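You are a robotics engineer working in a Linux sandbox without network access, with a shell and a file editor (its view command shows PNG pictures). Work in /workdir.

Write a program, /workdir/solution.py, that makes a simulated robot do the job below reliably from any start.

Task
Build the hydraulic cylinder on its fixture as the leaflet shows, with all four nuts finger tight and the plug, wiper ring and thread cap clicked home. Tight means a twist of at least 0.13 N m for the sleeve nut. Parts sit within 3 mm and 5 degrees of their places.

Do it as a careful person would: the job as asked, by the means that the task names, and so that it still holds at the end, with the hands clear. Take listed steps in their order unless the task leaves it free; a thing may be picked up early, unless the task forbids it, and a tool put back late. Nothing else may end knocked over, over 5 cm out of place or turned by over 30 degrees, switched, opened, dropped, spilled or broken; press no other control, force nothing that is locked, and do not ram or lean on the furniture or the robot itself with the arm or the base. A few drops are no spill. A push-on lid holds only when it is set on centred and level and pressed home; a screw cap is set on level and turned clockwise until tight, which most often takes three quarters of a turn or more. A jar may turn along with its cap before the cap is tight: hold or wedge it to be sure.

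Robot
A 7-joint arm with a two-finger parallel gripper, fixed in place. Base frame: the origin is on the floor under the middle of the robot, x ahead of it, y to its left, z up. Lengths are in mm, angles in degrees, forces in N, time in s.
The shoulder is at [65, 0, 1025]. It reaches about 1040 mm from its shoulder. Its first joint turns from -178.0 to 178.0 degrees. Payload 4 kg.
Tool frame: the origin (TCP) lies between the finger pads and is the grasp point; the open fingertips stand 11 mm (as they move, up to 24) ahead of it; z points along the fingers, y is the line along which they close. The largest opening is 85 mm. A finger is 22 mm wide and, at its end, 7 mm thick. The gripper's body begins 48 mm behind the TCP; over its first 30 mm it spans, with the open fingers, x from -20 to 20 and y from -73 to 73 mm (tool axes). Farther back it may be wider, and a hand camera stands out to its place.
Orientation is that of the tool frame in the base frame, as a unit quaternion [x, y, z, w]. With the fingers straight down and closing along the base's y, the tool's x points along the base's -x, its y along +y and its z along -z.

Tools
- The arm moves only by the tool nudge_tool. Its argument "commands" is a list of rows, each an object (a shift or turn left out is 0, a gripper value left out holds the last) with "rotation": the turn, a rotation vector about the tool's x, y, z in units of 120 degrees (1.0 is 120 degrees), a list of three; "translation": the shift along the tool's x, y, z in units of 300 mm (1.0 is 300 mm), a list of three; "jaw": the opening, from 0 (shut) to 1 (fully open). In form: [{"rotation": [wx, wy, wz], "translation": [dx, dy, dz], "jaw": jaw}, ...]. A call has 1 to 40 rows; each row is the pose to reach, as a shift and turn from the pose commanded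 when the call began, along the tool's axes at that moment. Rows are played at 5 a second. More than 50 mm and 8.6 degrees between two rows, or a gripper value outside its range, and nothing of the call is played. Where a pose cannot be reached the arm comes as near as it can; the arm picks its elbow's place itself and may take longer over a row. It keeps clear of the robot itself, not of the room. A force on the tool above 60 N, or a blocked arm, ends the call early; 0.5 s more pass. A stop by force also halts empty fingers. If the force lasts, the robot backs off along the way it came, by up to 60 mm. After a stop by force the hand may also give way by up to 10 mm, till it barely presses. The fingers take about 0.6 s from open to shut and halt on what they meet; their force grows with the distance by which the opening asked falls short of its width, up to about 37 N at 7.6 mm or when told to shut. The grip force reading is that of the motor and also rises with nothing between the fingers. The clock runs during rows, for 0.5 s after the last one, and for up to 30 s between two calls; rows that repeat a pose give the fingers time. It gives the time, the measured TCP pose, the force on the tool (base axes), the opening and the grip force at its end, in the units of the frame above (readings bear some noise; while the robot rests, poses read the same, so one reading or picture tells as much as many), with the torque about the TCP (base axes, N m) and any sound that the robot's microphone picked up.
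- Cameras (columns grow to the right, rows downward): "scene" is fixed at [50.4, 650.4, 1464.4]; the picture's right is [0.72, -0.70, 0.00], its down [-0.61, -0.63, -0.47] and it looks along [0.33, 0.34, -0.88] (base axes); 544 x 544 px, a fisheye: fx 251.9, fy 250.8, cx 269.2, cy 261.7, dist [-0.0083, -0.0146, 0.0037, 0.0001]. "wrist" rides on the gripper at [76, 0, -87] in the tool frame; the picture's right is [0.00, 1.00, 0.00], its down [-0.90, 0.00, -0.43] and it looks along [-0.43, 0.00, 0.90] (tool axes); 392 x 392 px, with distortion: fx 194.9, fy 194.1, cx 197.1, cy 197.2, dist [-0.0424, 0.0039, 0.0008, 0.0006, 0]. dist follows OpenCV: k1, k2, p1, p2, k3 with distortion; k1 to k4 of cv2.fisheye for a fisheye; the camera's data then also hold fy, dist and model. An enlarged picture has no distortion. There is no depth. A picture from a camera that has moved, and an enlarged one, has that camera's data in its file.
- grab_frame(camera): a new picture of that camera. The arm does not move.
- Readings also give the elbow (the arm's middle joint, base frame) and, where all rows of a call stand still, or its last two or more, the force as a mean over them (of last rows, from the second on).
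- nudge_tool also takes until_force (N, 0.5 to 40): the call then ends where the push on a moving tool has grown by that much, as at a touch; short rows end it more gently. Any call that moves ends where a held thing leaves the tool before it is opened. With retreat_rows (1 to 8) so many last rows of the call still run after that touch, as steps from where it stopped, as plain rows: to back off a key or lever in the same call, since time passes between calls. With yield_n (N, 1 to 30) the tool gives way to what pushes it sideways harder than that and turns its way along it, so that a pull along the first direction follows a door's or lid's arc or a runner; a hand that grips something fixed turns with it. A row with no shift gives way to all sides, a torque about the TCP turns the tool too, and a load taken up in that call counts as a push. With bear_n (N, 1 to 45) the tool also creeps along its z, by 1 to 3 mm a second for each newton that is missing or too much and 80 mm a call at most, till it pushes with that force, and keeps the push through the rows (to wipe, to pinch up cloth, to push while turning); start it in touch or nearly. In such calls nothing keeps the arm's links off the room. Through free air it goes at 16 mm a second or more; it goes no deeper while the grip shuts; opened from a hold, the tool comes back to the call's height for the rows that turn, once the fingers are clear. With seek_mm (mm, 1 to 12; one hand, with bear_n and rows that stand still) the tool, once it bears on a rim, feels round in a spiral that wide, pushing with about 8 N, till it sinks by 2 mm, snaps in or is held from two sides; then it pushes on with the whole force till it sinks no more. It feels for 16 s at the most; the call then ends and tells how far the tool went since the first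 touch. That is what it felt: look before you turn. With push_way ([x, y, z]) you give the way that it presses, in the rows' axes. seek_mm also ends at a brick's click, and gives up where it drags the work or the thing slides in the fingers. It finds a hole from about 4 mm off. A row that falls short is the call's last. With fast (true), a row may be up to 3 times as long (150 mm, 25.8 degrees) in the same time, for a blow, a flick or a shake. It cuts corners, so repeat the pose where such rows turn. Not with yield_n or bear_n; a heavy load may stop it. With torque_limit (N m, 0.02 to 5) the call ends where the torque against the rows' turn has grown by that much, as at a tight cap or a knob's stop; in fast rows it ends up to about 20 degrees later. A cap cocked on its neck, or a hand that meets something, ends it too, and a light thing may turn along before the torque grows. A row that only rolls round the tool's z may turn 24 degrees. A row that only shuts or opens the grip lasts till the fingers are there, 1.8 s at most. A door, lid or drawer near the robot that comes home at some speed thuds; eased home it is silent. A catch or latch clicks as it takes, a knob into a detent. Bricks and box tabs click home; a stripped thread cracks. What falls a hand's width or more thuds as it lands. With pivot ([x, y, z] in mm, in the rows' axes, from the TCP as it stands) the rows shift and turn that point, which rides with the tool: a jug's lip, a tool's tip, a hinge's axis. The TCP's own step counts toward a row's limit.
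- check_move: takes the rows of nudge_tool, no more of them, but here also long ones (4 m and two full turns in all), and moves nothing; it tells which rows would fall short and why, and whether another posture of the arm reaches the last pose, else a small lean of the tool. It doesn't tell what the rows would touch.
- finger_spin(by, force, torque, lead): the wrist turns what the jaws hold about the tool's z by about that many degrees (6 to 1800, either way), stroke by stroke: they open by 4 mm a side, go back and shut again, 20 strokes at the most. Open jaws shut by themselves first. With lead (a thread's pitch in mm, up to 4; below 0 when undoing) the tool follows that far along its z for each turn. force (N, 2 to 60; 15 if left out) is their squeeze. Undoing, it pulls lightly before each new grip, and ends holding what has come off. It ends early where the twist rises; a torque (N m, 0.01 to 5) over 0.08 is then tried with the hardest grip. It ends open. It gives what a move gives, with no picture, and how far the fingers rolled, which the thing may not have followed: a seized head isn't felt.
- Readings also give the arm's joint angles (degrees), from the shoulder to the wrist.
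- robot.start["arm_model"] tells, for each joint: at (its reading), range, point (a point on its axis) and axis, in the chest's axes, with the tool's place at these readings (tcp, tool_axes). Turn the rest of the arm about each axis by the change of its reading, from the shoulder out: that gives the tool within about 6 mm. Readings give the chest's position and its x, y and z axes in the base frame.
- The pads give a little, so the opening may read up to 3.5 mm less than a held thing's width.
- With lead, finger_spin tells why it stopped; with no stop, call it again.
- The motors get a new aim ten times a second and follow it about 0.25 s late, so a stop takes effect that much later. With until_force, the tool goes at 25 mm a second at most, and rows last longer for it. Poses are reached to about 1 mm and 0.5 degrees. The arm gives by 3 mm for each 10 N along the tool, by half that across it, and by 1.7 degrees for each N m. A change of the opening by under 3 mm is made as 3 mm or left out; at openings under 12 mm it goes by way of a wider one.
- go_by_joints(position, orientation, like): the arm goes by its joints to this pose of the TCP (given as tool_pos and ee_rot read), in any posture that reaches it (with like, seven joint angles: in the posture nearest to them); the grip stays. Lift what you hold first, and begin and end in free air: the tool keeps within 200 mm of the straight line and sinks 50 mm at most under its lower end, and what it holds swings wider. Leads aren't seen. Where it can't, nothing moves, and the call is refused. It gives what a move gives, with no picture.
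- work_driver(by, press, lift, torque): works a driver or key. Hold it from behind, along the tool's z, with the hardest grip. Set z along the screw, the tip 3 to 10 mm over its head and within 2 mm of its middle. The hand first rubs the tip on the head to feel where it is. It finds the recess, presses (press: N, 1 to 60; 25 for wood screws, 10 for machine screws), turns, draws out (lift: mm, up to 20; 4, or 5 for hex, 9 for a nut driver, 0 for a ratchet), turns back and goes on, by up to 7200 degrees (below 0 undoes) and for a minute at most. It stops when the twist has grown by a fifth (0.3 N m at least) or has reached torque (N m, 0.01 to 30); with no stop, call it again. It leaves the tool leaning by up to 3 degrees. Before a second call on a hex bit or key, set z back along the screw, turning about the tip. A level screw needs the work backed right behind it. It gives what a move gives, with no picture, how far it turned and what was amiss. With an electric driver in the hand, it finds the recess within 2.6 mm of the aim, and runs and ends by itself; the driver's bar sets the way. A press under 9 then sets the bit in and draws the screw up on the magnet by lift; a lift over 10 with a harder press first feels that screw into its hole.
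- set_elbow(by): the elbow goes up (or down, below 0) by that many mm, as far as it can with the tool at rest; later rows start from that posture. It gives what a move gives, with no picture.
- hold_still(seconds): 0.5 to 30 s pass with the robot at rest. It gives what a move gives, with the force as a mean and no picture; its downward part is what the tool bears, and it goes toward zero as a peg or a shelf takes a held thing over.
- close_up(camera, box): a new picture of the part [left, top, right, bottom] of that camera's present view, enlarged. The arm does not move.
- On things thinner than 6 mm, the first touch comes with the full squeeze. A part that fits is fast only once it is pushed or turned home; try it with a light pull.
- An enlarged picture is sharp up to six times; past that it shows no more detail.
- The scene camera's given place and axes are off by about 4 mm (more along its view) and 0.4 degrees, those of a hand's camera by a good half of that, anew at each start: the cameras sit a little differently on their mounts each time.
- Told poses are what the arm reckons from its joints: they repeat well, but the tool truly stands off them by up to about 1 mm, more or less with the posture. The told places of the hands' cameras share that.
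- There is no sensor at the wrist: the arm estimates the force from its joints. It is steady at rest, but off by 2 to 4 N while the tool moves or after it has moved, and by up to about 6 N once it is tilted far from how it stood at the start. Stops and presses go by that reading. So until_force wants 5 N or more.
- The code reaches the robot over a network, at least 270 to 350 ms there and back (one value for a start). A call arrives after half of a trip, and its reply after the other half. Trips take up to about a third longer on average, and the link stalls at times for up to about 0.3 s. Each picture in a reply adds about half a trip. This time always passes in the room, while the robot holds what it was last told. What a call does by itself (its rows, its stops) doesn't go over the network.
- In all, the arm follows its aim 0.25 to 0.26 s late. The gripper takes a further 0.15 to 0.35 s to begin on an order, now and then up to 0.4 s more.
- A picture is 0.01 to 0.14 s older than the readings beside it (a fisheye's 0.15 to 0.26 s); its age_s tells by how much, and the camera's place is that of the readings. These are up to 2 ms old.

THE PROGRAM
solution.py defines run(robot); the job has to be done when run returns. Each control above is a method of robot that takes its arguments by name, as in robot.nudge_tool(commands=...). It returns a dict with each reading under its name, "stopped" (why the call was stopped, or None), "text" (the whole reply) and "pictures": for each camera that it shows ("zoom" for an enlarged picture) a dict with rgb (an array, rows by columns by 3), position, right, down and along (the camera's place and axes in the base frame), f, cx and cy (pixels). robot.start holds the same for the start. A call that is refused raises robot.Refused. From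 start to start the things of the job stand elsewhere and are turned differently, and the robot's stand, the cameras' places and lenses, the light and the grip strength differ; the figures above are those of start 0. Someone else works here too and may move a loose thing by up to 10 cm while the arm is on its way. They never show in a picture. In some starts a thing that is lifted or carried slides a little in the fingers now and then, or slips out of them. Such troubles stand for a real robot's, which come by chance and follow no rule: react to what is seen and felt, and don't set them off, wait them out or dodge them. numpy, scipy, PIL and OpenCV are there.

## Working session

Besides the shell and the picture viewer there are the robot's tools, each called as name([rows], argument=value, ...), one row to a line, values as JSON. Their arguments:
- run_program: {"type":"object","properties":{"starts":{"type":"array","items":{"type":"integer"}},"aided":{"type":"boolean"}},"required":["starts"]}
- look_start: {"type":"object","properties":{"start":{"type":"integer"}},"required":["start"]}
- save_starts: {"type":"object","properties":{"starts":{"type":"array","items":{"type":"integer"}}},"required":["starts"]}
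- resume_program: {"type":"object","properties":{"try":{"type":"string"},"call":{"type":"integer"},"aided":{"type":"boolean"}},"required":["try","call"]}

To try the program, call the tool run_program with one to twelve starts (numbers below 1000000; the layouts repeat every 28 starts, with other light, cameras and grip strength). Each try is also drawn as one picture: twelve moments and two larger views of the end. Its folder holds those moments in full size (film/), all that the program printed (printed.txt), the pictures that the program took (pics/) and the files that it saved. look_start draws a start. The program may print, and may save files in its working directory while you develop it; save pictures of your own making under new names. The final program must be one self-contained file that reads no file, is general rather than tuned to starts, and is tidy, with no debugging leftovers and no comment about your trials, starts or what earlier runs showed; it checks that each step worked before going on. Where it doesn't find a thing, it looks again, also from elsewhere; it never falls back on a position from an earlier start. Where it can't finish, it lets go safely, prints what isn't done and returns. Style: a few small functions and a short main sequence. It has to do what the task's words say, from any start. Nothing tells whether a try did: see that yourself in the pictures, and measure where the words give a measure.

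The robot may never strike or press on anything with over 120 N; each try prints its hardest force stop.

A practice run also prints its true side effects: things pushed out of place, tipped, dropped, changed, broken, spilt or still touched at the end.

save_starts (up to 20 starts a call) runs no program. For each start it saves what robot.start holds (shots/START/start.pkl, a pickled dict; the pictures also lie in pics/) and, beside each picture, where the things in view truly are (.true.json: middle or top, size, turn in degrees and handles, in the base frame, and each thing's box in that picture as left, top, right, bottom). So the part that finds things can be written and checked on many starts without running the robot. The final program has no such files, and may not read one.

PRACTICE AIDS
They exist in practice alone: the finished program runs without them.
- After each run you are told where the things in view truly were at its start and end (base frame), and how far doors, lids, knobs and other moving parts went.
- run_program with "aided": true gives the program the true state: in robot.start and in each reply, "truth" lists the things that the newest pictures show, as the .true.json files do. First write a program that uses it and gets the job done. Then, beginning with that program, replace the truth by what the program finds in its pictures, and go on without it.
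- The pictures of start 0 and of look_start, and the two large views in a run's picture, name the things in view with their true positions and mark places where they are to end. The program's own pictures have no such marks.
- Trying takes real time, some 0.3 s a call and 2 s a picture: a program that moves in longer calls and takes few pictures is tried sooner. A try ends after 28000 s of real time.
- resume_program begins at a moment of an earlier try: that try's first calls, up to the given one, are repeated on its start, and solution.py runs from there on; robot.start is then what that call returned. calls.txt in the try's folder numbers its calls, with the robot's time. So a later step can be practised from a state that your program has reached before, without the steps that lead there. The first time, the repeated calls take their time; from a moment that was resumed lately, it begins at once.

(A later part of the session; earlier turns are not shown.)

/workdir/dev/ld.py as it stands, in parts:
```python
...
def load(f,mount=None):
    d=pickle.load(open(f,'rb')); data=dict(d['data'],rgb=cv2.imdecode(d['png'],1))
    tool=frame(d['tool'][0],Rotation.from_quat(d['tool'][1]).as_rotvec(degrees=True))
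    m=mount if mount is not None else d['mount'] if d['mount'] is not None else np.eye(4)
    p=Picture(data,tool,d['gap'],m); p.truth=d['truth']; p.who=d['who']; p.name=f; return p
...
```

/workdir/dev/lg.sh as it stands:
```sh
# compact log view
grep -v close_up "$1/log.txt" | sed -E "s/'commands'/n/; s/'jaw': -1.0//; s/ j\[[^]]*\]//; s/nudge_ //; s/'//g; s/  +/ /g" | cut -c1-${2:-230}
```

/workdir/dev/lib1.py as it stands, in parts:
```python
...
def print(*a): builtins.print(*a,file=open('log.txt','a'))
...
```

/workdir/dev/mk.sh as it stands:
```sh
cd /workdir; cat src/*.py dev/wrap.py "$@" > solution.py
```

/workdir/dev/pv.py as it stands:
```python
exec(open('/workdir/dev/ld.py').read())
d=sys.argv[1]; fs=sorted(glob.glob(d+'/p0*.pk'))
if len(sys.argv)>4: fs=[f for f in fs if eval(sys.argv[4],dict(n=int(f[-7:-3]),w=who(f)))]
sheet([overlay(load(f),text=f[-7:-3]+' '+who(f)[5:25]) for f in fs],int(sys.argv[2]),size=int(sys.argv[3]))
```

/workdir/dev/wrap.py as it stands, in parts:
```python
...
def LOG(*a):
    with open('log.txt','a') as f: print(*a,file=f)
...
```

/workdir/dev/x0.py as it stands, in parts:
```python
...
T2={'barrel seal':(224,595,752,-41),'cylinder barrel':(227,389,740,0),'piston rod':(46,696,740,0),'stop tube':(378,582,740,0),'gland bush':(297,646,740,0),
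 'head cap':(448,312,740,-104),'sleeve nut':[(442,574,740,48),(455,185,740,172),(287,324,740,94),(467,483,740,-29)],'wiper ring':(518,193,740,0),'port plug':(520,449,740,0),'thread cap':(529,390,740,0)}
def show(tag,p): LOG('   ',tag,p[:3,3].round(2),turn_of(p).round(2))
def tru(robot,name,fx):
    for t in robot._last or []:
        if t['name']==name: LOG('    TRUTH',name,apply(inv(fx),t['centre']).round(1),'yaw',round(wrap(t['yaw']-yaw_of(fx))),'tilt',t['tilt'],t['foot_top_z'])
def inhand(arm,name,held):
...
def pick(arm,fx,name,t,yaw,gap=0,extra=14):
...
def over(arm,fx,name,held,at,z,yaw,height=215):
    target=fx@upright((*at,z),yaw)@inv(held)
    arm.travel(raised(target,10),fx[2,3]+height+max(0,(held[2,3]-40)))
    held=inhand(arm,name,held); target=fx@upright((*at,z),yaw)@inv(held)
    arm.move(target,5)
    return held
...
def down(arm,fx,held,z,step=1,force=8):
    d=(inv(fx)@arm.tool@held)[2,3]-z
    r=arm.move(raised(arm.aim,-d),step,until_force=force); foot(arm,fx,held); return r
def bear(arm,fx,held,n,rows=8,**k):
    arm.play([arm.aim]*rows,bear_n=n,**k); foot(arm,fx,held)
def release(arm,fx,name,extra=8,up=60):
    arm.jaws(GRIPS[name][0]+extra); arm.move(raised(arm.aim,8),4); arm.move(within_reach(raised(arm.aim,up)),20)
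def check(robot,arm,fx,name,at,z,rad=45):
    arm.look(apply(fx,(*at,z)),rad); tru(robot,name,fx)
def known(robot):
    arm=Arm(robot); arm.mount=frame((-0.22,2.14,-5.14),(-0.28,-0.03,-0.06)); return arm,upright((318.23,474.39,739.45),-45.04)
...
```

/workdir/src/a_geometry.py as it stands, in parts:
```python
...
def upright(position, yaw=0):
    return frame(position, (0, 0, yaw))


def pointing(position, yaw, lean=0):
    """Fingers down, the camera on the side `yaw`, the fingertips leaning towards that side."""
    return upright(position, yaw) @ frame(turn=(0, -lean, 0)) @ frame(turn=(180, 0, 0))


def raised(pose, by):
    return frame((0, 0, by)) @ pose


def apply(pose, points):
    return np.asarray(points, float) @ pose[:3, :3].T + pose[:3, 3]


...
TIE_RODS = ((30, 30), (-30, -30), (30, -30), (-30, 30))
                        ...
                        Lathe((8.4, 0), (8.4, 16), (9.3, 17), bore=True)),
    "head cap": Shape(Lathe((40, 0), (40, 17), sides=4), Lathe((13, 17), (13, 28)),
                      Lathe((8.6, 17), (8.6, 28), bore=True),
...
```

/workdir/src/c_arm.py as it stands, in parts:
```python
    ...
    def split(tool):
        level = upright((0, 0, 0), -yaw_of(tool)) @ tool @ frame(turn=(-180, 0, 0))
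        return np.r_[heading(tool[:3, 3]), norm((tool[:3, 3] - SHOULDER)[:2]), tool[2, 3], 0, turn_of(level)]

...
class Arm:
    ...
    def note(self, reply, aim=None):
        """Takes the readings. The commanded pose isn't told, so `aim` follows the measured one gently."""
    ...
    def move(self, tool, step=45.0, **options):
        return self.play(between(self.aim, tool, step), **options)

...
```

View /workdir/v/a.png

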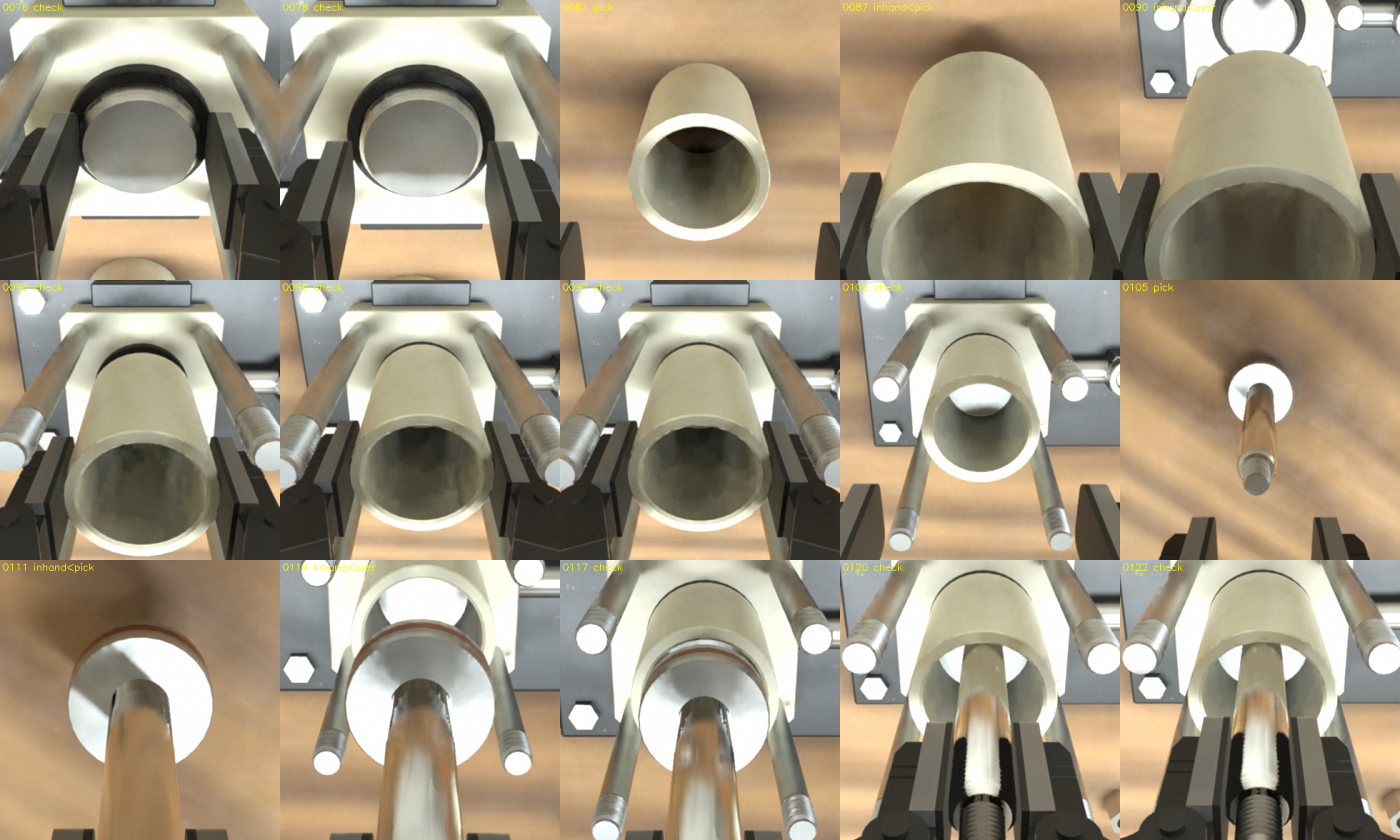

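```bash
cd /workdir; R=runs/016_start2; sh dev/lg.sh $R 200 | grep -e '0.0, 1.5]' | sed -E 's/.*p\[/[/'; cat > dev/e13.py <<'E'
N0=120
def _run(robot):
    arm,fx=known(robot)
    n='piston rod'
    arm.move(pointing(apply(fx,(0,0,arm.tool[2,3]-fx[2,3])),45),1)
    release(arm,fx,n,up=70); check(robot,arm,fx,n,(0,0),130,60)
    n='stop tube'
    held=pick(arm,fx,n,T2[n],45)
    held=over(arm,fx,n,held,(0,0),186,90,250); check(robot,arm,fx,n,(0,0),180,35)
    if down(arm,fx,held,158,1) and down(arm,fx,held,112,4): down(arm,fx,held,88,1)
    check(robot,arm,fx,n,(0,0),110,45)
    arm.move(raised(arm.aim,2))
    release(arm,fx,n,up=90); check(robot,arm,fx,n,(0,0),130,60)
    n='gland bush'
    held=pick(arm,fx,n,T2[n],60)
    held=over(arm,fx,n,held,(0,0),186,90,250); check(robot,arm,fx,n,(0,0),180,35)
    if down(arm,fx,held,158,1) and down(arm,fx,held,112,4): down(arm,fx,held,95,1)
    check(robot,arm,fx,n,(0,0),110,45)
    bear(arm,fx,held,20); check(robot,arm,fx,n,(0,0),110,45)
    arm.move(raised(arm.aim,10))
    release(arm,fx,n,up=90); check(robot,arm,fx,n,(0,0),130,60)
    n='head cap'
    held=pick(arm,fx,n,T2[n],76)
    held=over(arm,fx,n,held,(0,0),186,-90,250); check(robot,arm,fx,n,(0,0),180,60)
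    if down(arm,fx,held,150,1.5): down(arm,fx,held,112,1)
    check(robot,arm,fx,n,(0,0),130,60)
    bear(arm,fx,held,20); check(robot,arm,fx,n,(0,0),130,60)
    arm.move(raised(arm.aim,10))
    release(arm,fx,n,up=70); check(robot,arm,fx,n,(0,0),140,60)
E
sh dev/mk.sh dev/x0.py dev/e13.py
```

```text
[318.4, 474.4, 812.1] yaw44.8 z[-0.2 0.3] F[-0.6, -0.9, -0.2] T[0.06, -0.19, 0.1] g42.5/0.1 
[318.4, 474.3, 811.2] yaw44.8 z[-0.3 0.4] F[-0.2, -1.2, -1.0] T[0.17, -0.1, 0.07] g42.5/0.0 
[318.6, 474.4, 809.6] yaw44.8 z[-0.3 0.4] F[-0.5, -1.3, -1.4] T[0.21, -0.14, 0.07] g42.5/0.0 
[318.5, 474.5, 809.5] yaw44.7 z[-0.3 0.4] F[-0.8, -1.7, 0.3] T[0.17, -0.15, 0.06] g42.8/0.0 
[318.5, 474.5, 809.3] yaw44.7 z[-0.1 0.3] F[-1.4, -2.6, 3.8] T[0.11, -0.16, 0.05] g42.8/1.1 
[318.6, 474.5, 809.2] yaw44.7 z[-0.1 0.3] F[-1.6, -3.2, 5.7] T[0.11, -0.14, 0.05] g42.8/0.5 
[318.4, 474.3, 808.8] yaw44.7 z[-0.1 0.3] F[-1.8, -3.5, 7.1] T[0.07, -0.14, 0.02] g42.8/1.3 
[318.5, 474.3, 808.4] yaw44.6 z[0. 0.3] F[-1.1, -3.9, 8.6] T[0.01, -0.21, 0.03] g42.8/1.4 
[319.4, 474.5, 807.5] yaw44.7 z[ 0.3 -0. ] F[-0.7, -4.1, 10.4] T[-0.07, -0.17, 0.01] g42.8/1.8 
[319.4, 474.4, 807.5] yaw44.7 z[ 0.3 -0. ] F[-1.4, -4.9, 12.7] T[-0.09, -0.17, 0.02] g43.2/2.5 
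[319.4, 474.4, 807.3] yaw44.7 z[ 0.3 -0. ] F[-2.1, -5.9, 15.9] T[-0.14, -0.17, 0.01] g43.6/3.5 
[319.4, 474.4, 807.2] yaw44.7 z[ 0.3 -0. ] F[-2.2, -6.4, 17.6] T[-0.18, -0.13, 0.01] g43.6/4.6 
[319.5, 474.4, 807.1] yaw44.7 z[ 0.3 -0. ] F[-2.5, -6.9, 19.2] T[-0.2, -0.13, 0.02] g43.9/4.9 
[319.4, 474.2, 806.8] yaw44.7 z[ 0.3 -0. ] F[-3.0, -7.9, 22.4] T[-0.24, -0.11, 0.04] g43.9/6.2 
[320.0, 474.4, 805.9] yaw44.8 z[ 0.2 -0.2] F[-0.9, -7.9, 23.3] T[-0.3, 0.0, 0.18] g44.8/6.4 
[319.9, 474.3, 805.7] yaw44.8 z[ 0.2 -0.2] F[-1.7, -9.1, 26.1] T[-0.33, 0.0, 0.16] g45.2/7.6 
[319.1, 474.8, 804.8] yaw44.7 z[0.1 0. ] F[-2.4, -7.6, 27.5] T[-0.24, 0.03, 0.06] g44.8/8.1 
[318.7, 474.1, 798.7] yaw44.7 z[-0.1 -0.1] F[-1.9, -7.1, 21.6] T[-0.02, 0.18, 0.1] g44.5/6.8 
[318.7, 474.0, 798.5] yaw44.7 z[0. 0.3] F[-2.3, -9.1, 22.4] T[0.11, 0.07, 0.17] g44.5/6.7 
[318.6, 474.0, 798.5] yaw44.7 z[0. 0.3] F[-2.5, -9.6, 24.2] T[0.06, 0.06, 0.18] g44.5/6.8 
[318.5, 474.1, 798.4] yaw44.7 z[0. 0.3] F[-3.2, -10.8, 27.6] T[0.04, 0.04, 0.18] g44.8/7.7 
[318.5, 474.2, 798.3] yaw44.7 z[0.2 0.2] F[-3.5, -11.4, 29.3] T[0.01, 0.04, 0.17] g44.8/8.5 
```

resume_program(try="016_start2", call=119, aided=true)

```text
start 2: the program ran to its end; ended at 325 s after 78 calls; force stops 0; side effects: none; picture: runs/017_start2/film.png
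truly, at the start (base frame, mm): barrel seal middle [224.0, 595.0, 754.0], turned -41.0 degrees; cylinder barrel middle [227.0, 389.0, 775.0], turned -119.0 degrees; piston rod middle [46.0, 696.0, 808.0], turned -25.0 degrees; stop tube middle [378.0, 582.0, 751.0], turned 92.0 degrees; gland bush middle [297.0, 646.0, 749.0], turned -123.0 degrees; head cap middle [448.0, 312.0, 754.0], turned -104.0 degrees; sleeve nut middle [442.0, 574.0, 750.0], turned 48.0 degrees; sleeve nut middle [455.0, 185.0, 750.0], turned 172.0 degrees; sleeve nut middle [287.0, 324.0, 750.0], turned 94.0 degrees; sleeve nut middle [467.0, 483.0, 750.0], turned -29.0 degrees; wiper ring middle [518.0, 193.0, 745.0], turned 52.0 degrees; port plug middle [520.0, 449.0, 750.0], turned -17.0 degrees; thread cap middle [529.0, 390.0, 749.0], turned -17.0 degrees; seal rest middle [224.0, 595.0, 746.0], turned -41.0 degrees
truly, at the end (base frame, mm): cylinder barrel middle [319.0, 474.0, 812.0], turned -120.0 degrees; piston rod middle [319.0, 474.0, 852.0], turned -59.0 degrees; head cap middle [318.0, 474.0, 870.0], turned -135.0 degrees; sleeve nut middle [442.0, 574.0, 750.0], turned 48.0 degrees; sleeve nut middle [455.0, 185.0, 750.0], turned 172.0 degrees; sleeve nut middle [287.0, 324.0, 750.0], turned 94.0 degrees; sleeve nut middle [467.0, 483.0, 750.0], turned -29.0 degrees; wiper ring middle [518.0, 193.0, 745.0], turned 52.0 degrees; port plug middle [520.0, 449.0, 750.0], turned -17.0 degrees; thread cap middle [529.0, 390.0, 749.0], turned -17.0 degrees; seal rest middle [224.0, 597.0, 746.0], turned -41.0 degrees; cylinder leaflet middle [513.0, 688.0, 873.0], turned -43.0 degrees
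```

```bash
cd /workdir; R=runs/017_start2; grep heard $R/log.txt | cut -c1-20; sh dev/lg.sh $R 200 | grep -v -e 'travel<' -e 'move<pick' -e 'move<rel' -e 'move<over'; python3 dev/pv.py $R 6 240
```

```text
122 187.1 move {n: 4, d: [-3.2, -0.4, 0.0], } p[318.5, 474.7, 906.0] yaw44.9 z[ 0.2 -0.2] F[-0.1, 0.3, -5.6] T[0.02, -0.31, 0.06] g15.7/36.5 
123 188.9 jaws<release {n: 3, d: [0.0, 0.0, 0.0], jaw: 24.0} p[318.2, 474.8, 905.7] yaw44.9 z[ 0.1 -0.2] F[-1.6, 0.7, -2.8] T[-0.14, -0.28, -0.16] g23.9/0.0 [mean force: [-1.25, 0.57, -3.52]]
 TRUTH piston rod [ 1.000e-01 -4.000e-01 1.125e+02] yaw -14 tilt 0 [784.0, 920.0]
 found 0.72 [-0.16 0.6 0.54] [ 0. 0. -0.]
132 201.1 jaws<pick {n: 3, d: [0.0, 0.0, 0.0], jaw: 0.0} p[377.6, 582.2, 775.8] yaw44.9 z[0. 0.3] F[0.4, 0.5, -0.9] T[0.0, 0.1, 0.03] g29.2/37.0 [mean force: [0.58, 0.43, -0.92]]
 inhand 0.74 [-0.54 0.12 -1.72] [ 0.03 -1.06 0. ]
 inhand 0.72 [-0.48 -0.4 0.06] [ 0.04 -0.03 0. ]
 TRUTH stop tube [1.000e-01 1.000e+00 1.985e+02] yaw 137 tilt 1 [927.0, 950.0]
141 217.6 move<down {n: 28, until_force: 8, d: [0.5, 0.0, 28.0], } p[319.4, 475.6, 934.9] yaw44.9 z[-0.7 -0.8] F[-0.9, -0.1, -1.3] T[-0.06, -0.17, 0.12] g29.2/36.7 
 foot [ 0.29 0.32 157.99] [-2.300e-01 -3.000e-02 9.005e+01]
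142 220.9 move<down {n: 12, until_force: 8, d: [0.8, 0.0, 46.0], } p[319.3, 475.5, 888.9] yaw44.9 z[-0.7 -0.8] F[-0.5, 0.2, -1.4] T[-0.2, -0.04, 0.14] g29.2/36.5 
 foot [ 0.29 0.18 111.99] [-2.300e-01 -3.000e-02 9.005e+01]
143 226.3 move<down {n: 24, until_force: 8, d: [0.4, -0.0, 24.0], } p[319.0, 475.1, 872.3] yaw44.9 z[-0.8 -0.8] F[-1.1, -1.1, -1.1] T[-0.12, -0.01, -0.04] g29.2/36.5 stopped in row 23: the force on th
 foot [ 0.33 -0.39 95.39] [-2.800e-01 9.000e-02 9.005e+01]
 TRUTH stop tube [1.000e-01 1.000e+00 1.075e+02] yaw 137 tilt 1 [836.0, 859.0]
145 227.9 move {n: 1, d: [-0.0, 0.0, -2.0], } p[319.5, 476.0, 873.6] yaw44.9 z[-0.7 -0.8] F[-0.4, -1.6, -3.4] T[-0.02, -0.04, -0.16] g29.2/36.5 
146 229.8 jaws<release {n: 3, d: [0.0, -0.0, 0.0], jaw: 37.6} p[319.4, 476.0, 873.9] yaw44.9 z[-0.7 -0.8] F[-0.3, -1.0, -2.5] T[0.05, -0.07, -0.18] g37.3/0.0 [mean force: [-0.38, -1.2, -2.63]]
 TRUTH stop tube [ 0.8 0.3 71.5] yaw 139 tilt 0 [800.0, 822.0]
 found 0.71 [ 0.04 0.38 -0.93] [ 0. -0. -0.19]
155 243.9 jaws<pick {n: 3, d: [-0.0, -0.0, 0.0], jaw: 0.0} p[296.7, 646.2, 770.7] yaw60.0 z[0.1 0.1] F[0.2, -0.9, -0.9] T[0.1, -0.02, -0.01] g48.8/37.1 [mean force: [0.36, -1.07, -0.72]]
 inhand 0.78 [0.51 0.03 0.35] [ 0.08 -1.67 0.01]
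 inhand 0.75 [0.04 0.33 0.11] [-0.17 0.02 0. ]
 TRUTH gland bush [ -0.6 0.3 195.5] yaw -93 tilt 2 [926.0, 944.0]
164 260.9 move<down {n: 28, until_force: 8, d: [0.7, 0.0, 27.0], } p[318.2, 474.2, 929.3] yaw45.3 z[-1.2 -0.9] F[0.5, -2.0, -2.5] T[0.26, -0.01, 0.06] g48.8/36.5 
 foot [ -0.21 -0.17 158.12] [ 0.2 0.14 90.14]
165 264.1 move<down {n: 12, until_force: 8, d: [1.2, 0.1, 46.1], } p[318.6, 474.2, 883.5] yaw45.3 z[-1.2 -0.9] F[-1.7, 0.1, -3.4] T[-0.05, -0.24, 0.11] g48.8/37.1 
 foot [7.0000e-02 1.1000e-01 1.1232e+02] [ 0.2 0.14 90.14]
166 268.4 move<down {n: 18, until_force: 8, d: [0.5, 0.0, 17.3], } p[318.6, 474.5, 872.2] yaw45.3 z[-1.2 -0.7] F[-0.8, 0.1, -0.2] T[-0.07, -0.14, 0.14] g48.8/36.9 stopped in row 17: the force on the t
 foot [ -0.17 0.41 101.02] [3.700e-01 7.000e-02 9.014e+01]
 TRUTH gland bush [ 0.8 0.3 110.5] yaw -93 tilt 2 [841.0, 859.0]
168 271.4 bear {n: 8, bear_n: 20, d: [0.0, -0.0, 0.0], } p[318.5, 474.6, 872.1] yaw45.3 z[-1.2 -0.7] F[-1.8, -3.5, 18.7] T[-0.38, 0.01, 0.12] g48.8/37.1 [mean force: [-1.8, -3.09, 15.81]]
 foot [ -0.31 0.41 100.92] [3.700e-01 7.000e-02 9.014e+01]
 TRUTH gland bush [ 0.8 0.3 110.5] yaw -93 tilt 1 [841.0, 859.0]
170 273.0 move {n: 1, d: [-0.2, -0.1, -10.0], } p[318.5, 474.6, 872.2] yaw45.3 z[-1.2 -0.6] F[0.4, 0.9, 2.3] T[-0.15, -0.18, 0.15] g48.8/36.2 
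171 275.2 jaws<release {n: 3, d: [0.0, 0.0, 0.0], jaw: 56.8} p[318.4, 474.5, 872.2] yaw45.3 z[-1.2 -0.9] F[-0.5, 0.5, -1.0] T[-0.11, -0.16, 0.12] g57.2/0.0 [mean force: [-0.44, 0.53, -1.24]]
 TRUTH gland bush [ 1.000e-01 -4.000e-01 1.105e+02] yaw -93 tilt 2 [841.0, 859.0]
 found 0.63 [-0.5 -0.47 -0.03] [0. 0. 0.1]
180 288.2 jaws<pick {n: 3, d: [-0.0, 0.0, 0.0], jaw: 0.0} p[447.5, 312.3, 781.9] yaw75.8 z[ 0.4 -0.3] F[-1.4, -1.6, 0.8] T[0.26, -0.21, -0.11] g28.1/36.5 [mean force: [-1.65, -1.89, 0.52]]
 inhand 0.68 [ 0.48 -0.02 -1.27] [-0.07 -0.34 -0. ]
 inhand 0.64 [-0.53 0.1 0.94] [0.07 0.04 0.09]
 TRUTH head cap [ -0.6 -1.1 201.5] yaw -90 tilt 0 [926.0, 955.0]
189 305.7 move<down {n: 24, until_force: 8, d: [-0.0, -0.3, 35.9], } p[317.1, 473.8, 932.3] yaw44.4 z[ 0.3 -0.4] F[-0.9, 0.5, -3.1] T[-0.09, -0.16, 0.05] g28.1/36.2 
 foot [ -0.19 -0.75 150.04] [ -0.11 -0.16 -90.15]
190 314.6 move<down {n: 39, until_force: 8, d: [-0.0, -0.3, 38.0], } p[317.3, 474.5, 899.7] yaw44.4 z[ 0.4 -0.4] F[-1.7, 0.4, -3.6] T[-0.03, -0.26, -0.03] g28.1/36.2 stopped in row 39: the force on th
 foot [-4.3000e-01 -6.0000e-02 1.1745e+02] [ 6.000e-02 -2.300e-01 -9.015e+01]
 TRUTH head cap [ 1.000e-01 -4.000e-01 1.325e+02] yaw -90 tilt 1 [857.0, 887.0]
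192 317.6 bear {n: 8, bear_n: 20, d: [0.0, -0.0, 0.0], } p[317.6, 474.9, 897.8] yaw44.4 z[0.6 0.1] F[-3.1, -6.7, 18.2] T[-0.11, -0.07, 0.03] g28.1/36.8 [mean force: [-2.79, -5.06, 14.02]]
 foot [ -0.72 0.8 115.55] [ 0.22 0.39 -90.15]
 TRUTH head cap [ -0.6 0.3 130.5] yaw -90 tilt 0 [856.0, 884.0]
194 319.1 move {n: 1, d: [0.1, 0.1, -10.0], } p[317.5, 474.8, 897.8] yaw44.4 z[0.6 0. ] F[-0.2, -0.4, 2.2] T[0.06, -0.15, -0.01] g28.1/36.9 
195 321.2 jaws<release {n: 3, d: [0.0, 0.0, 0.0], jaw: 34.0} p[317.4, 474.8, 898.0] yaw44.4 z[0.6 0. ] F[-1.2, 0.6, -1.5] T[-0.1, -0.12, -0.03] g34.4/0.1 [mean force: [-1.21, 0.47, -1.91]]
 TRUTH head cap [ 1.000e-01 -4.000e-01 1.305e+02] yaw -90 tilt 0 [856.0, 884.0]
```

View /workdir/v/a.png

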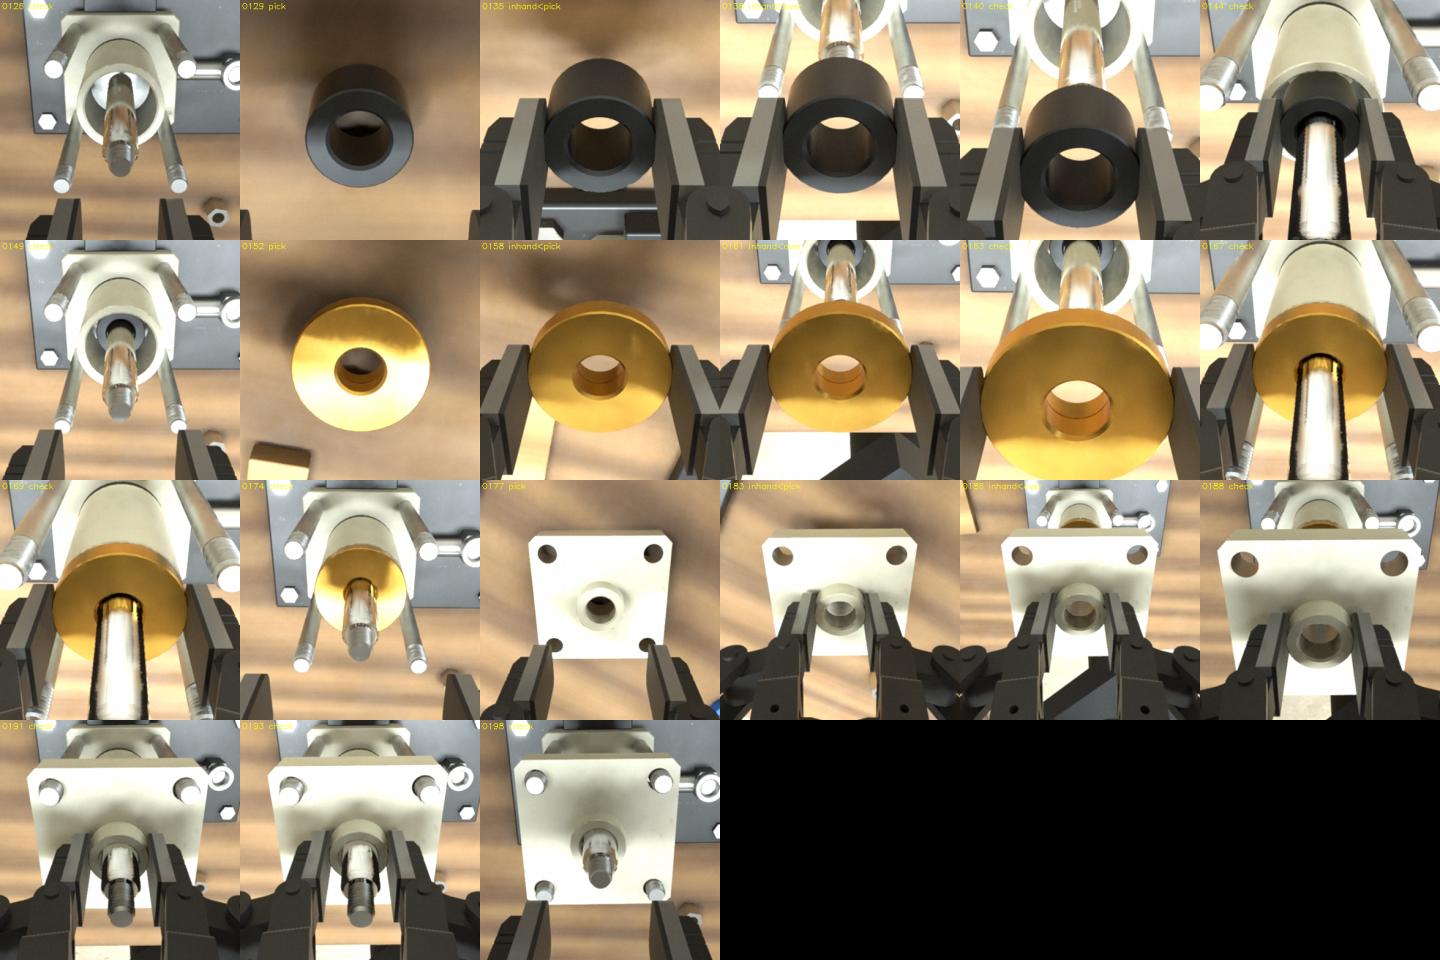

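```bash
cd /workdir; sed -i 's/Lathe((13, 17), (13, 28))/Lathe((14, 17), (14, 28))/' src/a_geometry.py; sed -i "s/def show(tag,p): LOG('   ',tag,p\[:3,3\].round(2),turn_of(p).round(2))/def show(tag,p): LOG('   ',tag,p[:3,3].round(2).tolist(),turn_of(p).round(2).tolist())/; s/apply(inv(fx),t\['centre'\]).round(1),/apply(inv(fx),t['centre']).round(1).tolist(),/" dev/x0.py; cat > dev/e14.py <<'E'
N0=197
def _run(robot):
    arm,fx=known(robot)
    n='sleeve nut'
    for t,rod,yaw in zip(T2[n][:2],TIE_RODS,(48,52)):
        held=pick(arm,fx,n,t,yaw+90-60); 
        held=held@upright((0,0,0),yaw+30-t[3])
        held=over(arm,fx,n,held,rod,146,90,235); check(robot,arm,fx,n,rod,145,25)
        down(arm,fx,held,131,0.7,6); check(robot,arm,fx,n,rod,145,25)
        for k in range(3):
            r=arm.note(robot.finger_spin(by=720,lead=1.5,torque=0.25)); LOG(r['text'].split('\n')[0]); check(robot,arm,fx,n,rod,145,25)
        arm.move(raised(arm.aim,70),10); check(robot,arm,fx,n,rod,145,25)
E
sh dev/mk.sh dev/x0.py dev/e14.py
```

```text
(no output)
```

resume_program(try="017_start2", call=197, aided=true)

```text
start 2: the program ran to its end; ended at 581 s after 49 calls; force stops 0; side effects: none; picture: runs/018_start2/film.png
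truly, at the start (base frame, mm): barrel seal middle [224.0, 595.0, 754.0], turned -41.0 degrees; cylinder barrel middle [227.0, 389.0, 775.0], turned -119.0 degrees; piston rod middle [46.0, 696.0, 808.0], turned -25.0 degrees; stop tube middle [378.0, 582.0, 751.0], turned 92.0 degrees; gland bush middle [297.0, 646.0, 749.0], turned -123.0 degrees; head cap middle [448.0, 312.0, 754.0], turned -104.0 degrees; sleeve nut middle [442.0, 574.0, 750.0], turned 48.0 degrees; sleeve nut middle [455.0, 185.0, 750.0], turned 172.0 degrees; sleeve nut middle [287.0, 324.0, 750.0], turned 94.0 degrees; sleeve nut middle [467.0, 483.0, 750.0], turned -29.0 degrees; wiper ring middle [518.0, 193.0, 745.0], turned 52.0 degrees; port plug middle [520.0, 449.0, 750.0], turned -17.0 degrees; thread cap middle [529.0, 390.0, 749.0], turned -17.0 degrees; seal rest middle [224.0, 595.0, 746.0], turned -41.0 degrees
truly, at the end (base frame, mm): cylinder barrel middle [319.0, 474.0, 812.0], turned -120.0 degrees; piston rod middle [318.0, 474.0, 852.0], turned -58.0 degrees; head cap middle [318.0, 474.0, 872.0], turned -135.0 degrees; sleeve nut middle [442.0, 573.0, 750.0], turned 49.0 degrees; sleeve nut middle [276.0, 474.0, 881.0], turned -147.0 degrees; sleeve nut middle [287.0, 324.0, 750.0], turned 94.0 degrees; sleeve nut middle [467.0, 483.0, 750.0], turned -29.0 degrees; wiper ring middle [518.0, 193.0, 745.0], turned 52.0 degrees; port plug middle [520.0, 449.0, 750.0], turned -17.0 degrees; thread cap middle [529.0, 390.0, 749.0], turned -17.0 degrees; seal rest middle [224.0, 597.0, 746.0], turned -41.0 degrees; cylinder leaflet middle [513.0, 688.0, 873.0], turned -43.0 degrees
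```

```bash
cd /workdir; R=runs/018_start2; sh dev/lg.sh $R 500 | grep -v -e 'travel<' -e 'move<pick' -e 'move<rel' -e 'move<over' -e '750.0\]' -e '740.0, 760'; python3 dev/pv.py $R 6 240
```

```text
 found 0.97 [0.25, 0.29, 0.04] [-0.0, 0.0, -0.07]
204 334.2 jaws<pick {n: 3, d: [0.0, -0.0, 0.0], jaw: 0.0} p[441.5, 575.1, 772.5] yaw77.9 z[ 0.2 -0. ] F[-1.8, 0.4, -2.2] T[-0.01, -0.33, 0.19] g16.7/36.8 [mean force: [-1.6, 0.54, -2.23]]
 inhand 0.09 [0.25, 0.0, -0.11] [0.0, -0.03, 0.02]
 inhand 0.12 [0.13, 0.05, -0.11] [0.01, 0.04, -0.11]
213 349.7 move<down {n: 22, until_force: 6, d: [-0.0, -0.0, 15.1], } p[360.2, 475.7, 904.7] yaw45.3 z[ 0.3 -0. ] F[-0.2, -0.7, 1.7] T[-0.02, -0.14, 0.12] g0.0/29.4 
 foot [29.42, 30.45, 132.02] [0.08, -0.14, 90.25]
215 352.6 finger {by: 720, lead: 1.5, torque: 0.25} p[360.1, 475.6, 904.7] yaw45.3 z[ 0.3 -0. ] F[-0.1, -0.5, -0.3] T[-0.02, -0.12, 0.12] g0.0/30.3 the jaws are shut, and hold nothing [mean force: [-0.11, -0.4, 0.57], fingers rolled: 0.0, strokes: 0, stopped: the jaws are shut, and hold nothing]
clock: 352.6
217 355.4 finger {by: 720, lead: 1.5, torque: 0.25} p[360.2, 475.7, 904.7] yaw45.3 z[ 0.3 -0. ] F[-0.3, -0.4, -0.4] T[-0.03, -0.14, 0.12] g0.0/29.7 the jaws are shut, and hold nothing [mean force: [-0.16, -0.5, -0.47], fingers rolled: 0.0, strokes: 0, stopped: the jaws are shut, and hold nothing]
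clock: 355.4
219 358.3 finger {by: 720, lead: 1.5, torque: 0.25} p[360.2, 475.7, 904.7] yaw45.3 z[ 0.3 -0. ] F[-0.2, -0.5, -0.5] T[0.0, -0.15, 0.12] g0.0/29.4 the jaws are shut, and hold nothing [mean force: [-0.17, -0.46, -0.47], fingers rolled: 0.0, strokes: 0, stopped: the jaws are shut, and hold nothing]
clock: 358.3
221 361.3 move {n: 8, d: [0.2, 0.2, -70.0], } p[360.1, 475.6, 974.8] yaw45.3 z[ 0.3 -0. ] F[-0.5, -0.3, -1.5] T[-0.03, -0.06, -0.11] g0.0/29.5 
 found 0.81 [-0.12, 0.21, -0.15] [-0.0, 0.0, 0.34]
228 371.2 jaws<pick {n: 3, d: [-0.0, -0.0, 0.0], jaw: 0.0} p[455.0, 184.4, 772.6] yaw81.8 z[ 0.3 -0. ] F[-1.7, -1.4, -0.3] T[0.25, -0.31, 0.09] g17.3/37.4 [mean force: [-1.69, -1.4, -0.18]]
 inhand 0.61 [-0.08, 0.34, -0.11] [-0.02, 0.33, -0.22]
 inhand 0.31 [-0.01, -0.04, 0.18] [-0.06, 0.73, 0.34]
 TRUTH sleeve nut [-29.6, -30.2, 157.5] yaw -180 tilt 1 [887.0, 907.0]
237 388.1 move<down {n: 22, until_force: 6, d: [-0.2, 0.0, 15.2], } p[275.5, 473.8, 912.6] yaw44.4 z[0.6 0.7] F[0.3, 0.4, -1.8] T[-0.13, 0.0, 0.08] g16.7/36.4 stopped in row 16: the force on the tool changed by as much as was asked; the commanded pose now lies on the rows line, as far along as the tool got ["stopped in row 16: the force on the tool changed by as much as was asked; the commanded pose now lies on the rows line, as far along as the tool got"]
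 foot [-29.86, -30.1, 139.93] [0.18, -0.1, 90.1]
 TRUTH sleeve nut [-29.6, -30.2, 150.5] yaw -180 tilt 0 [880.0, 900.0]
239 437.6 finger {by: 720, lead: 1.5, torque: 0.25} p[275.2, 473.4, 909.9] yaw-136.1 z[ 0.5 -0. ] F[0.1, -0.1, -4.0] T[-0.01, -0.06, -0.01] g25.9/0.0 [mean force: [0.08, -0.37, -3.85], fingers rolled: 720.0, strokes: 5]
clock: 437.6
 TRUTH sleeve nut [-29.6, -30.2, 147.5] yaw 179 tilt 0 [877.0, 897.0]
241 496.2 finger {by: 720, lead: 1.5, torque: 0.25} p[274.9, 473.6, 907.1] yaw-136.6 z[ 0.8 -0.4] F[0.9, -0.6, -0.7] T[0.09, 0.05, -0.04] g25.9/0.2 [mean force: [0.92, -0.55, -0.7], fingers rolled: 720.0, strokes: 5]
clock: 496.2
 TRUTH sleeve nut [-29.6, -30.2, 144.5] yaw 178 tilt 0 [874.0, 894.0]
243 577.2 finger {by: 720, lead: 1.5, torque: 0.25} p[275.5, 474.0, 904.1] yaw45.6 z[ 0.7 -0.5] F[-0.7, -2.9, -2.1] T[0.31, -0.24, 0.01] g25.9/0.1 the twist at the wrist rose to the torque asked for [mean force: [-0.76, -2.88, -2.06], fingers rolled: 578.0, strokes: 8, stopped: the twist at the wrist rose to the torque asked for]
clock: 577.2
 TRUTH sleeve nut [-29.6, -30.2, 141.5] yaw -102 tilt 0 [871.0, 891.0]
245 580.3 move {n: 8, d: [0.2, 1.0, -70.0], } p[275.8, 474.2, 974.4] yaw45.6 z[ 0.8 -0.3] F[-1.6, 0.7, -2.2] T[-0.19, -0.49, -0.17] g25.9/0.1 
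 TRUTH sleeve nut [-29.6, -30.2, 141.5] yaw -102 tilt 0 [871.0, 891.0]
```

View /workdir/v/a.png

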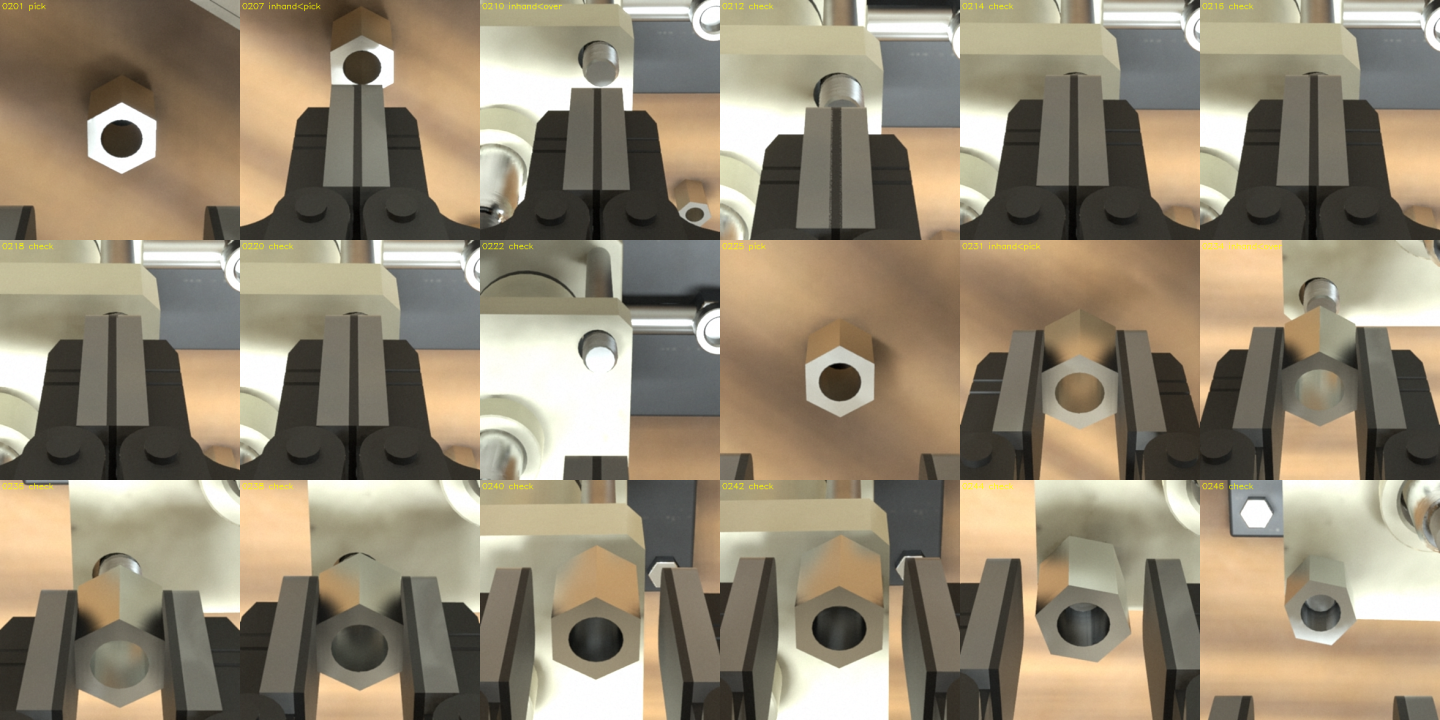

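```bash
cd /workdir; R=runs/018_start2; grep -E '^20[3-6] ' $R/log.txt | cut -c1-420; python3 - <<'E'
exec(open('dev/ld.py').read())
for n in (238,240,244,246):
    p=load(f'runs/018_start2/p0{n}.pk'); print([(t['name'],t['tilt'],t['foot_top_z']) for t in p.truth if t['name'] in('head cap','piston rod','cylinder barrel','gland bush')])
E
ls runs/004_start0 runs/005_start0 v | tr '\n' ' '
```

```text
203 332.3 nudge_ move<pick {'commands': 3, 'd': [-0.2, -0.1, 8.3], 'jaw': -1.0} p[442.3, 574.9, 772.7] yaw77.9 z[ 0.2 -0. ] F[-0.9, 0.8, -2.9] T[-0.11, -0.15, 0.15] g31.7/0.1 j[53, 69, -10, 39, 10, 72, 18]  
204 334.2 nudge_ jaws<pick {'commands': 3, 'd': [0.0, -0.0, 0.0], 'jaw': 0.0} p[441.5, 575.1, 772.5] yaw77.9 z[ 0.2 -0. ] F[-1.8, 0.4, -2.2] T[-0.01, -0.33, 0.19] g16.7/36.8 j[53, 69, -10, 40, 10, 72, 18]  ['mean force: [-1.6, 0.54, -2.23]']
205 335.7 nudge_ move<pick {'commands': 3, 'd': [0.0, 0.0, -8.0], 'jaw': -1.0} p[442.0, 574.5, 781.2] yaw77.9 z[ 0.2 -0. ] F[-1.1, -0.6, -0.5] T[0.11, -0.17, -0.19] g16.7/36.8 j[53, 68, -10, 39, 10, 73, 18]  
206 337.2 nudge_ move<pick {'commands': 4, 'd': [0.0, 0.0, -30.0], 'jaw': -1.0} p[441.3, 574.8, 810.6] yaw77.9 z[0.1 0.1] F[0.8, 0.9, -0.6] T[-0.07, -0.05, -0.29] g0.0/29.8 j[54, 66, -10, 38, 10, 76, 18] stopped in row 4: the held thing left the tool; the commanded pose is now the measured one ['stopped in row 4: the held thing left the tool; the commanded pose is now the measured one']
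[('cylinder barrel', 0, [777.0, 847.0]), ('piston rod', 0, [784.0, 920.0]), ('gland bush', 0, [839.0, 856.0]), ('head cap', 0, [856.0, 884.0])]
[('cylinder barrel', 0, [777.0, 847.0]), ('piston rod', 0, [784.0, 920.0]), ('gland bush', 0, [839.0, 856.0]), ('head cap', 0, [856.0, 884.0])]
[('cylinder barrel', 0, [777.0, 847.0]), ('piston rod', 1, [784.0, 921.0]), ('gland bush', 0, [839.0, 856.0]), ('head cap', 4, [854.0, 890.0])]
[('cylinder barrel', 0, [777.0, 847.0]), ('piston rod', 1, [784.0, 921.0]), ('gland bush', 0, [839.0, 856.0]), ('head cap', 4, [854.0, 890.0])]
runs/004_start0: calls.txt film film.png pics printed.txt solution.py  runs/005_start0: barrel_seal_side.pkl barrel_seal_top.pkl calls.txt cylinder_barrel_side.pkl cylinder_barrel_top.pkl film film.png gland_bush_side.pkl gland_bush_top.pkl leaf0.pkl leaf1.pkl leaf2.pkl leaf3.pkl leaf4.pkl leaf5.pkl leaf6.pkl leaf7.pkl leaf8.pkl pics piston_rod_side.pkl piston_rod_top.pkl printed.txt solution.py stop_tube_side.pkl stop_tube_top.pkl  v: a.png b.png grip.png leaf.png parts.png scenes0.png scenes1.png 
```

```bash
cd /workdir; python3 -c "
from PIL import Image
im=Image.open('v/leaf.png'); print(im.size)"
```

```text
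(1500, 1500)
```

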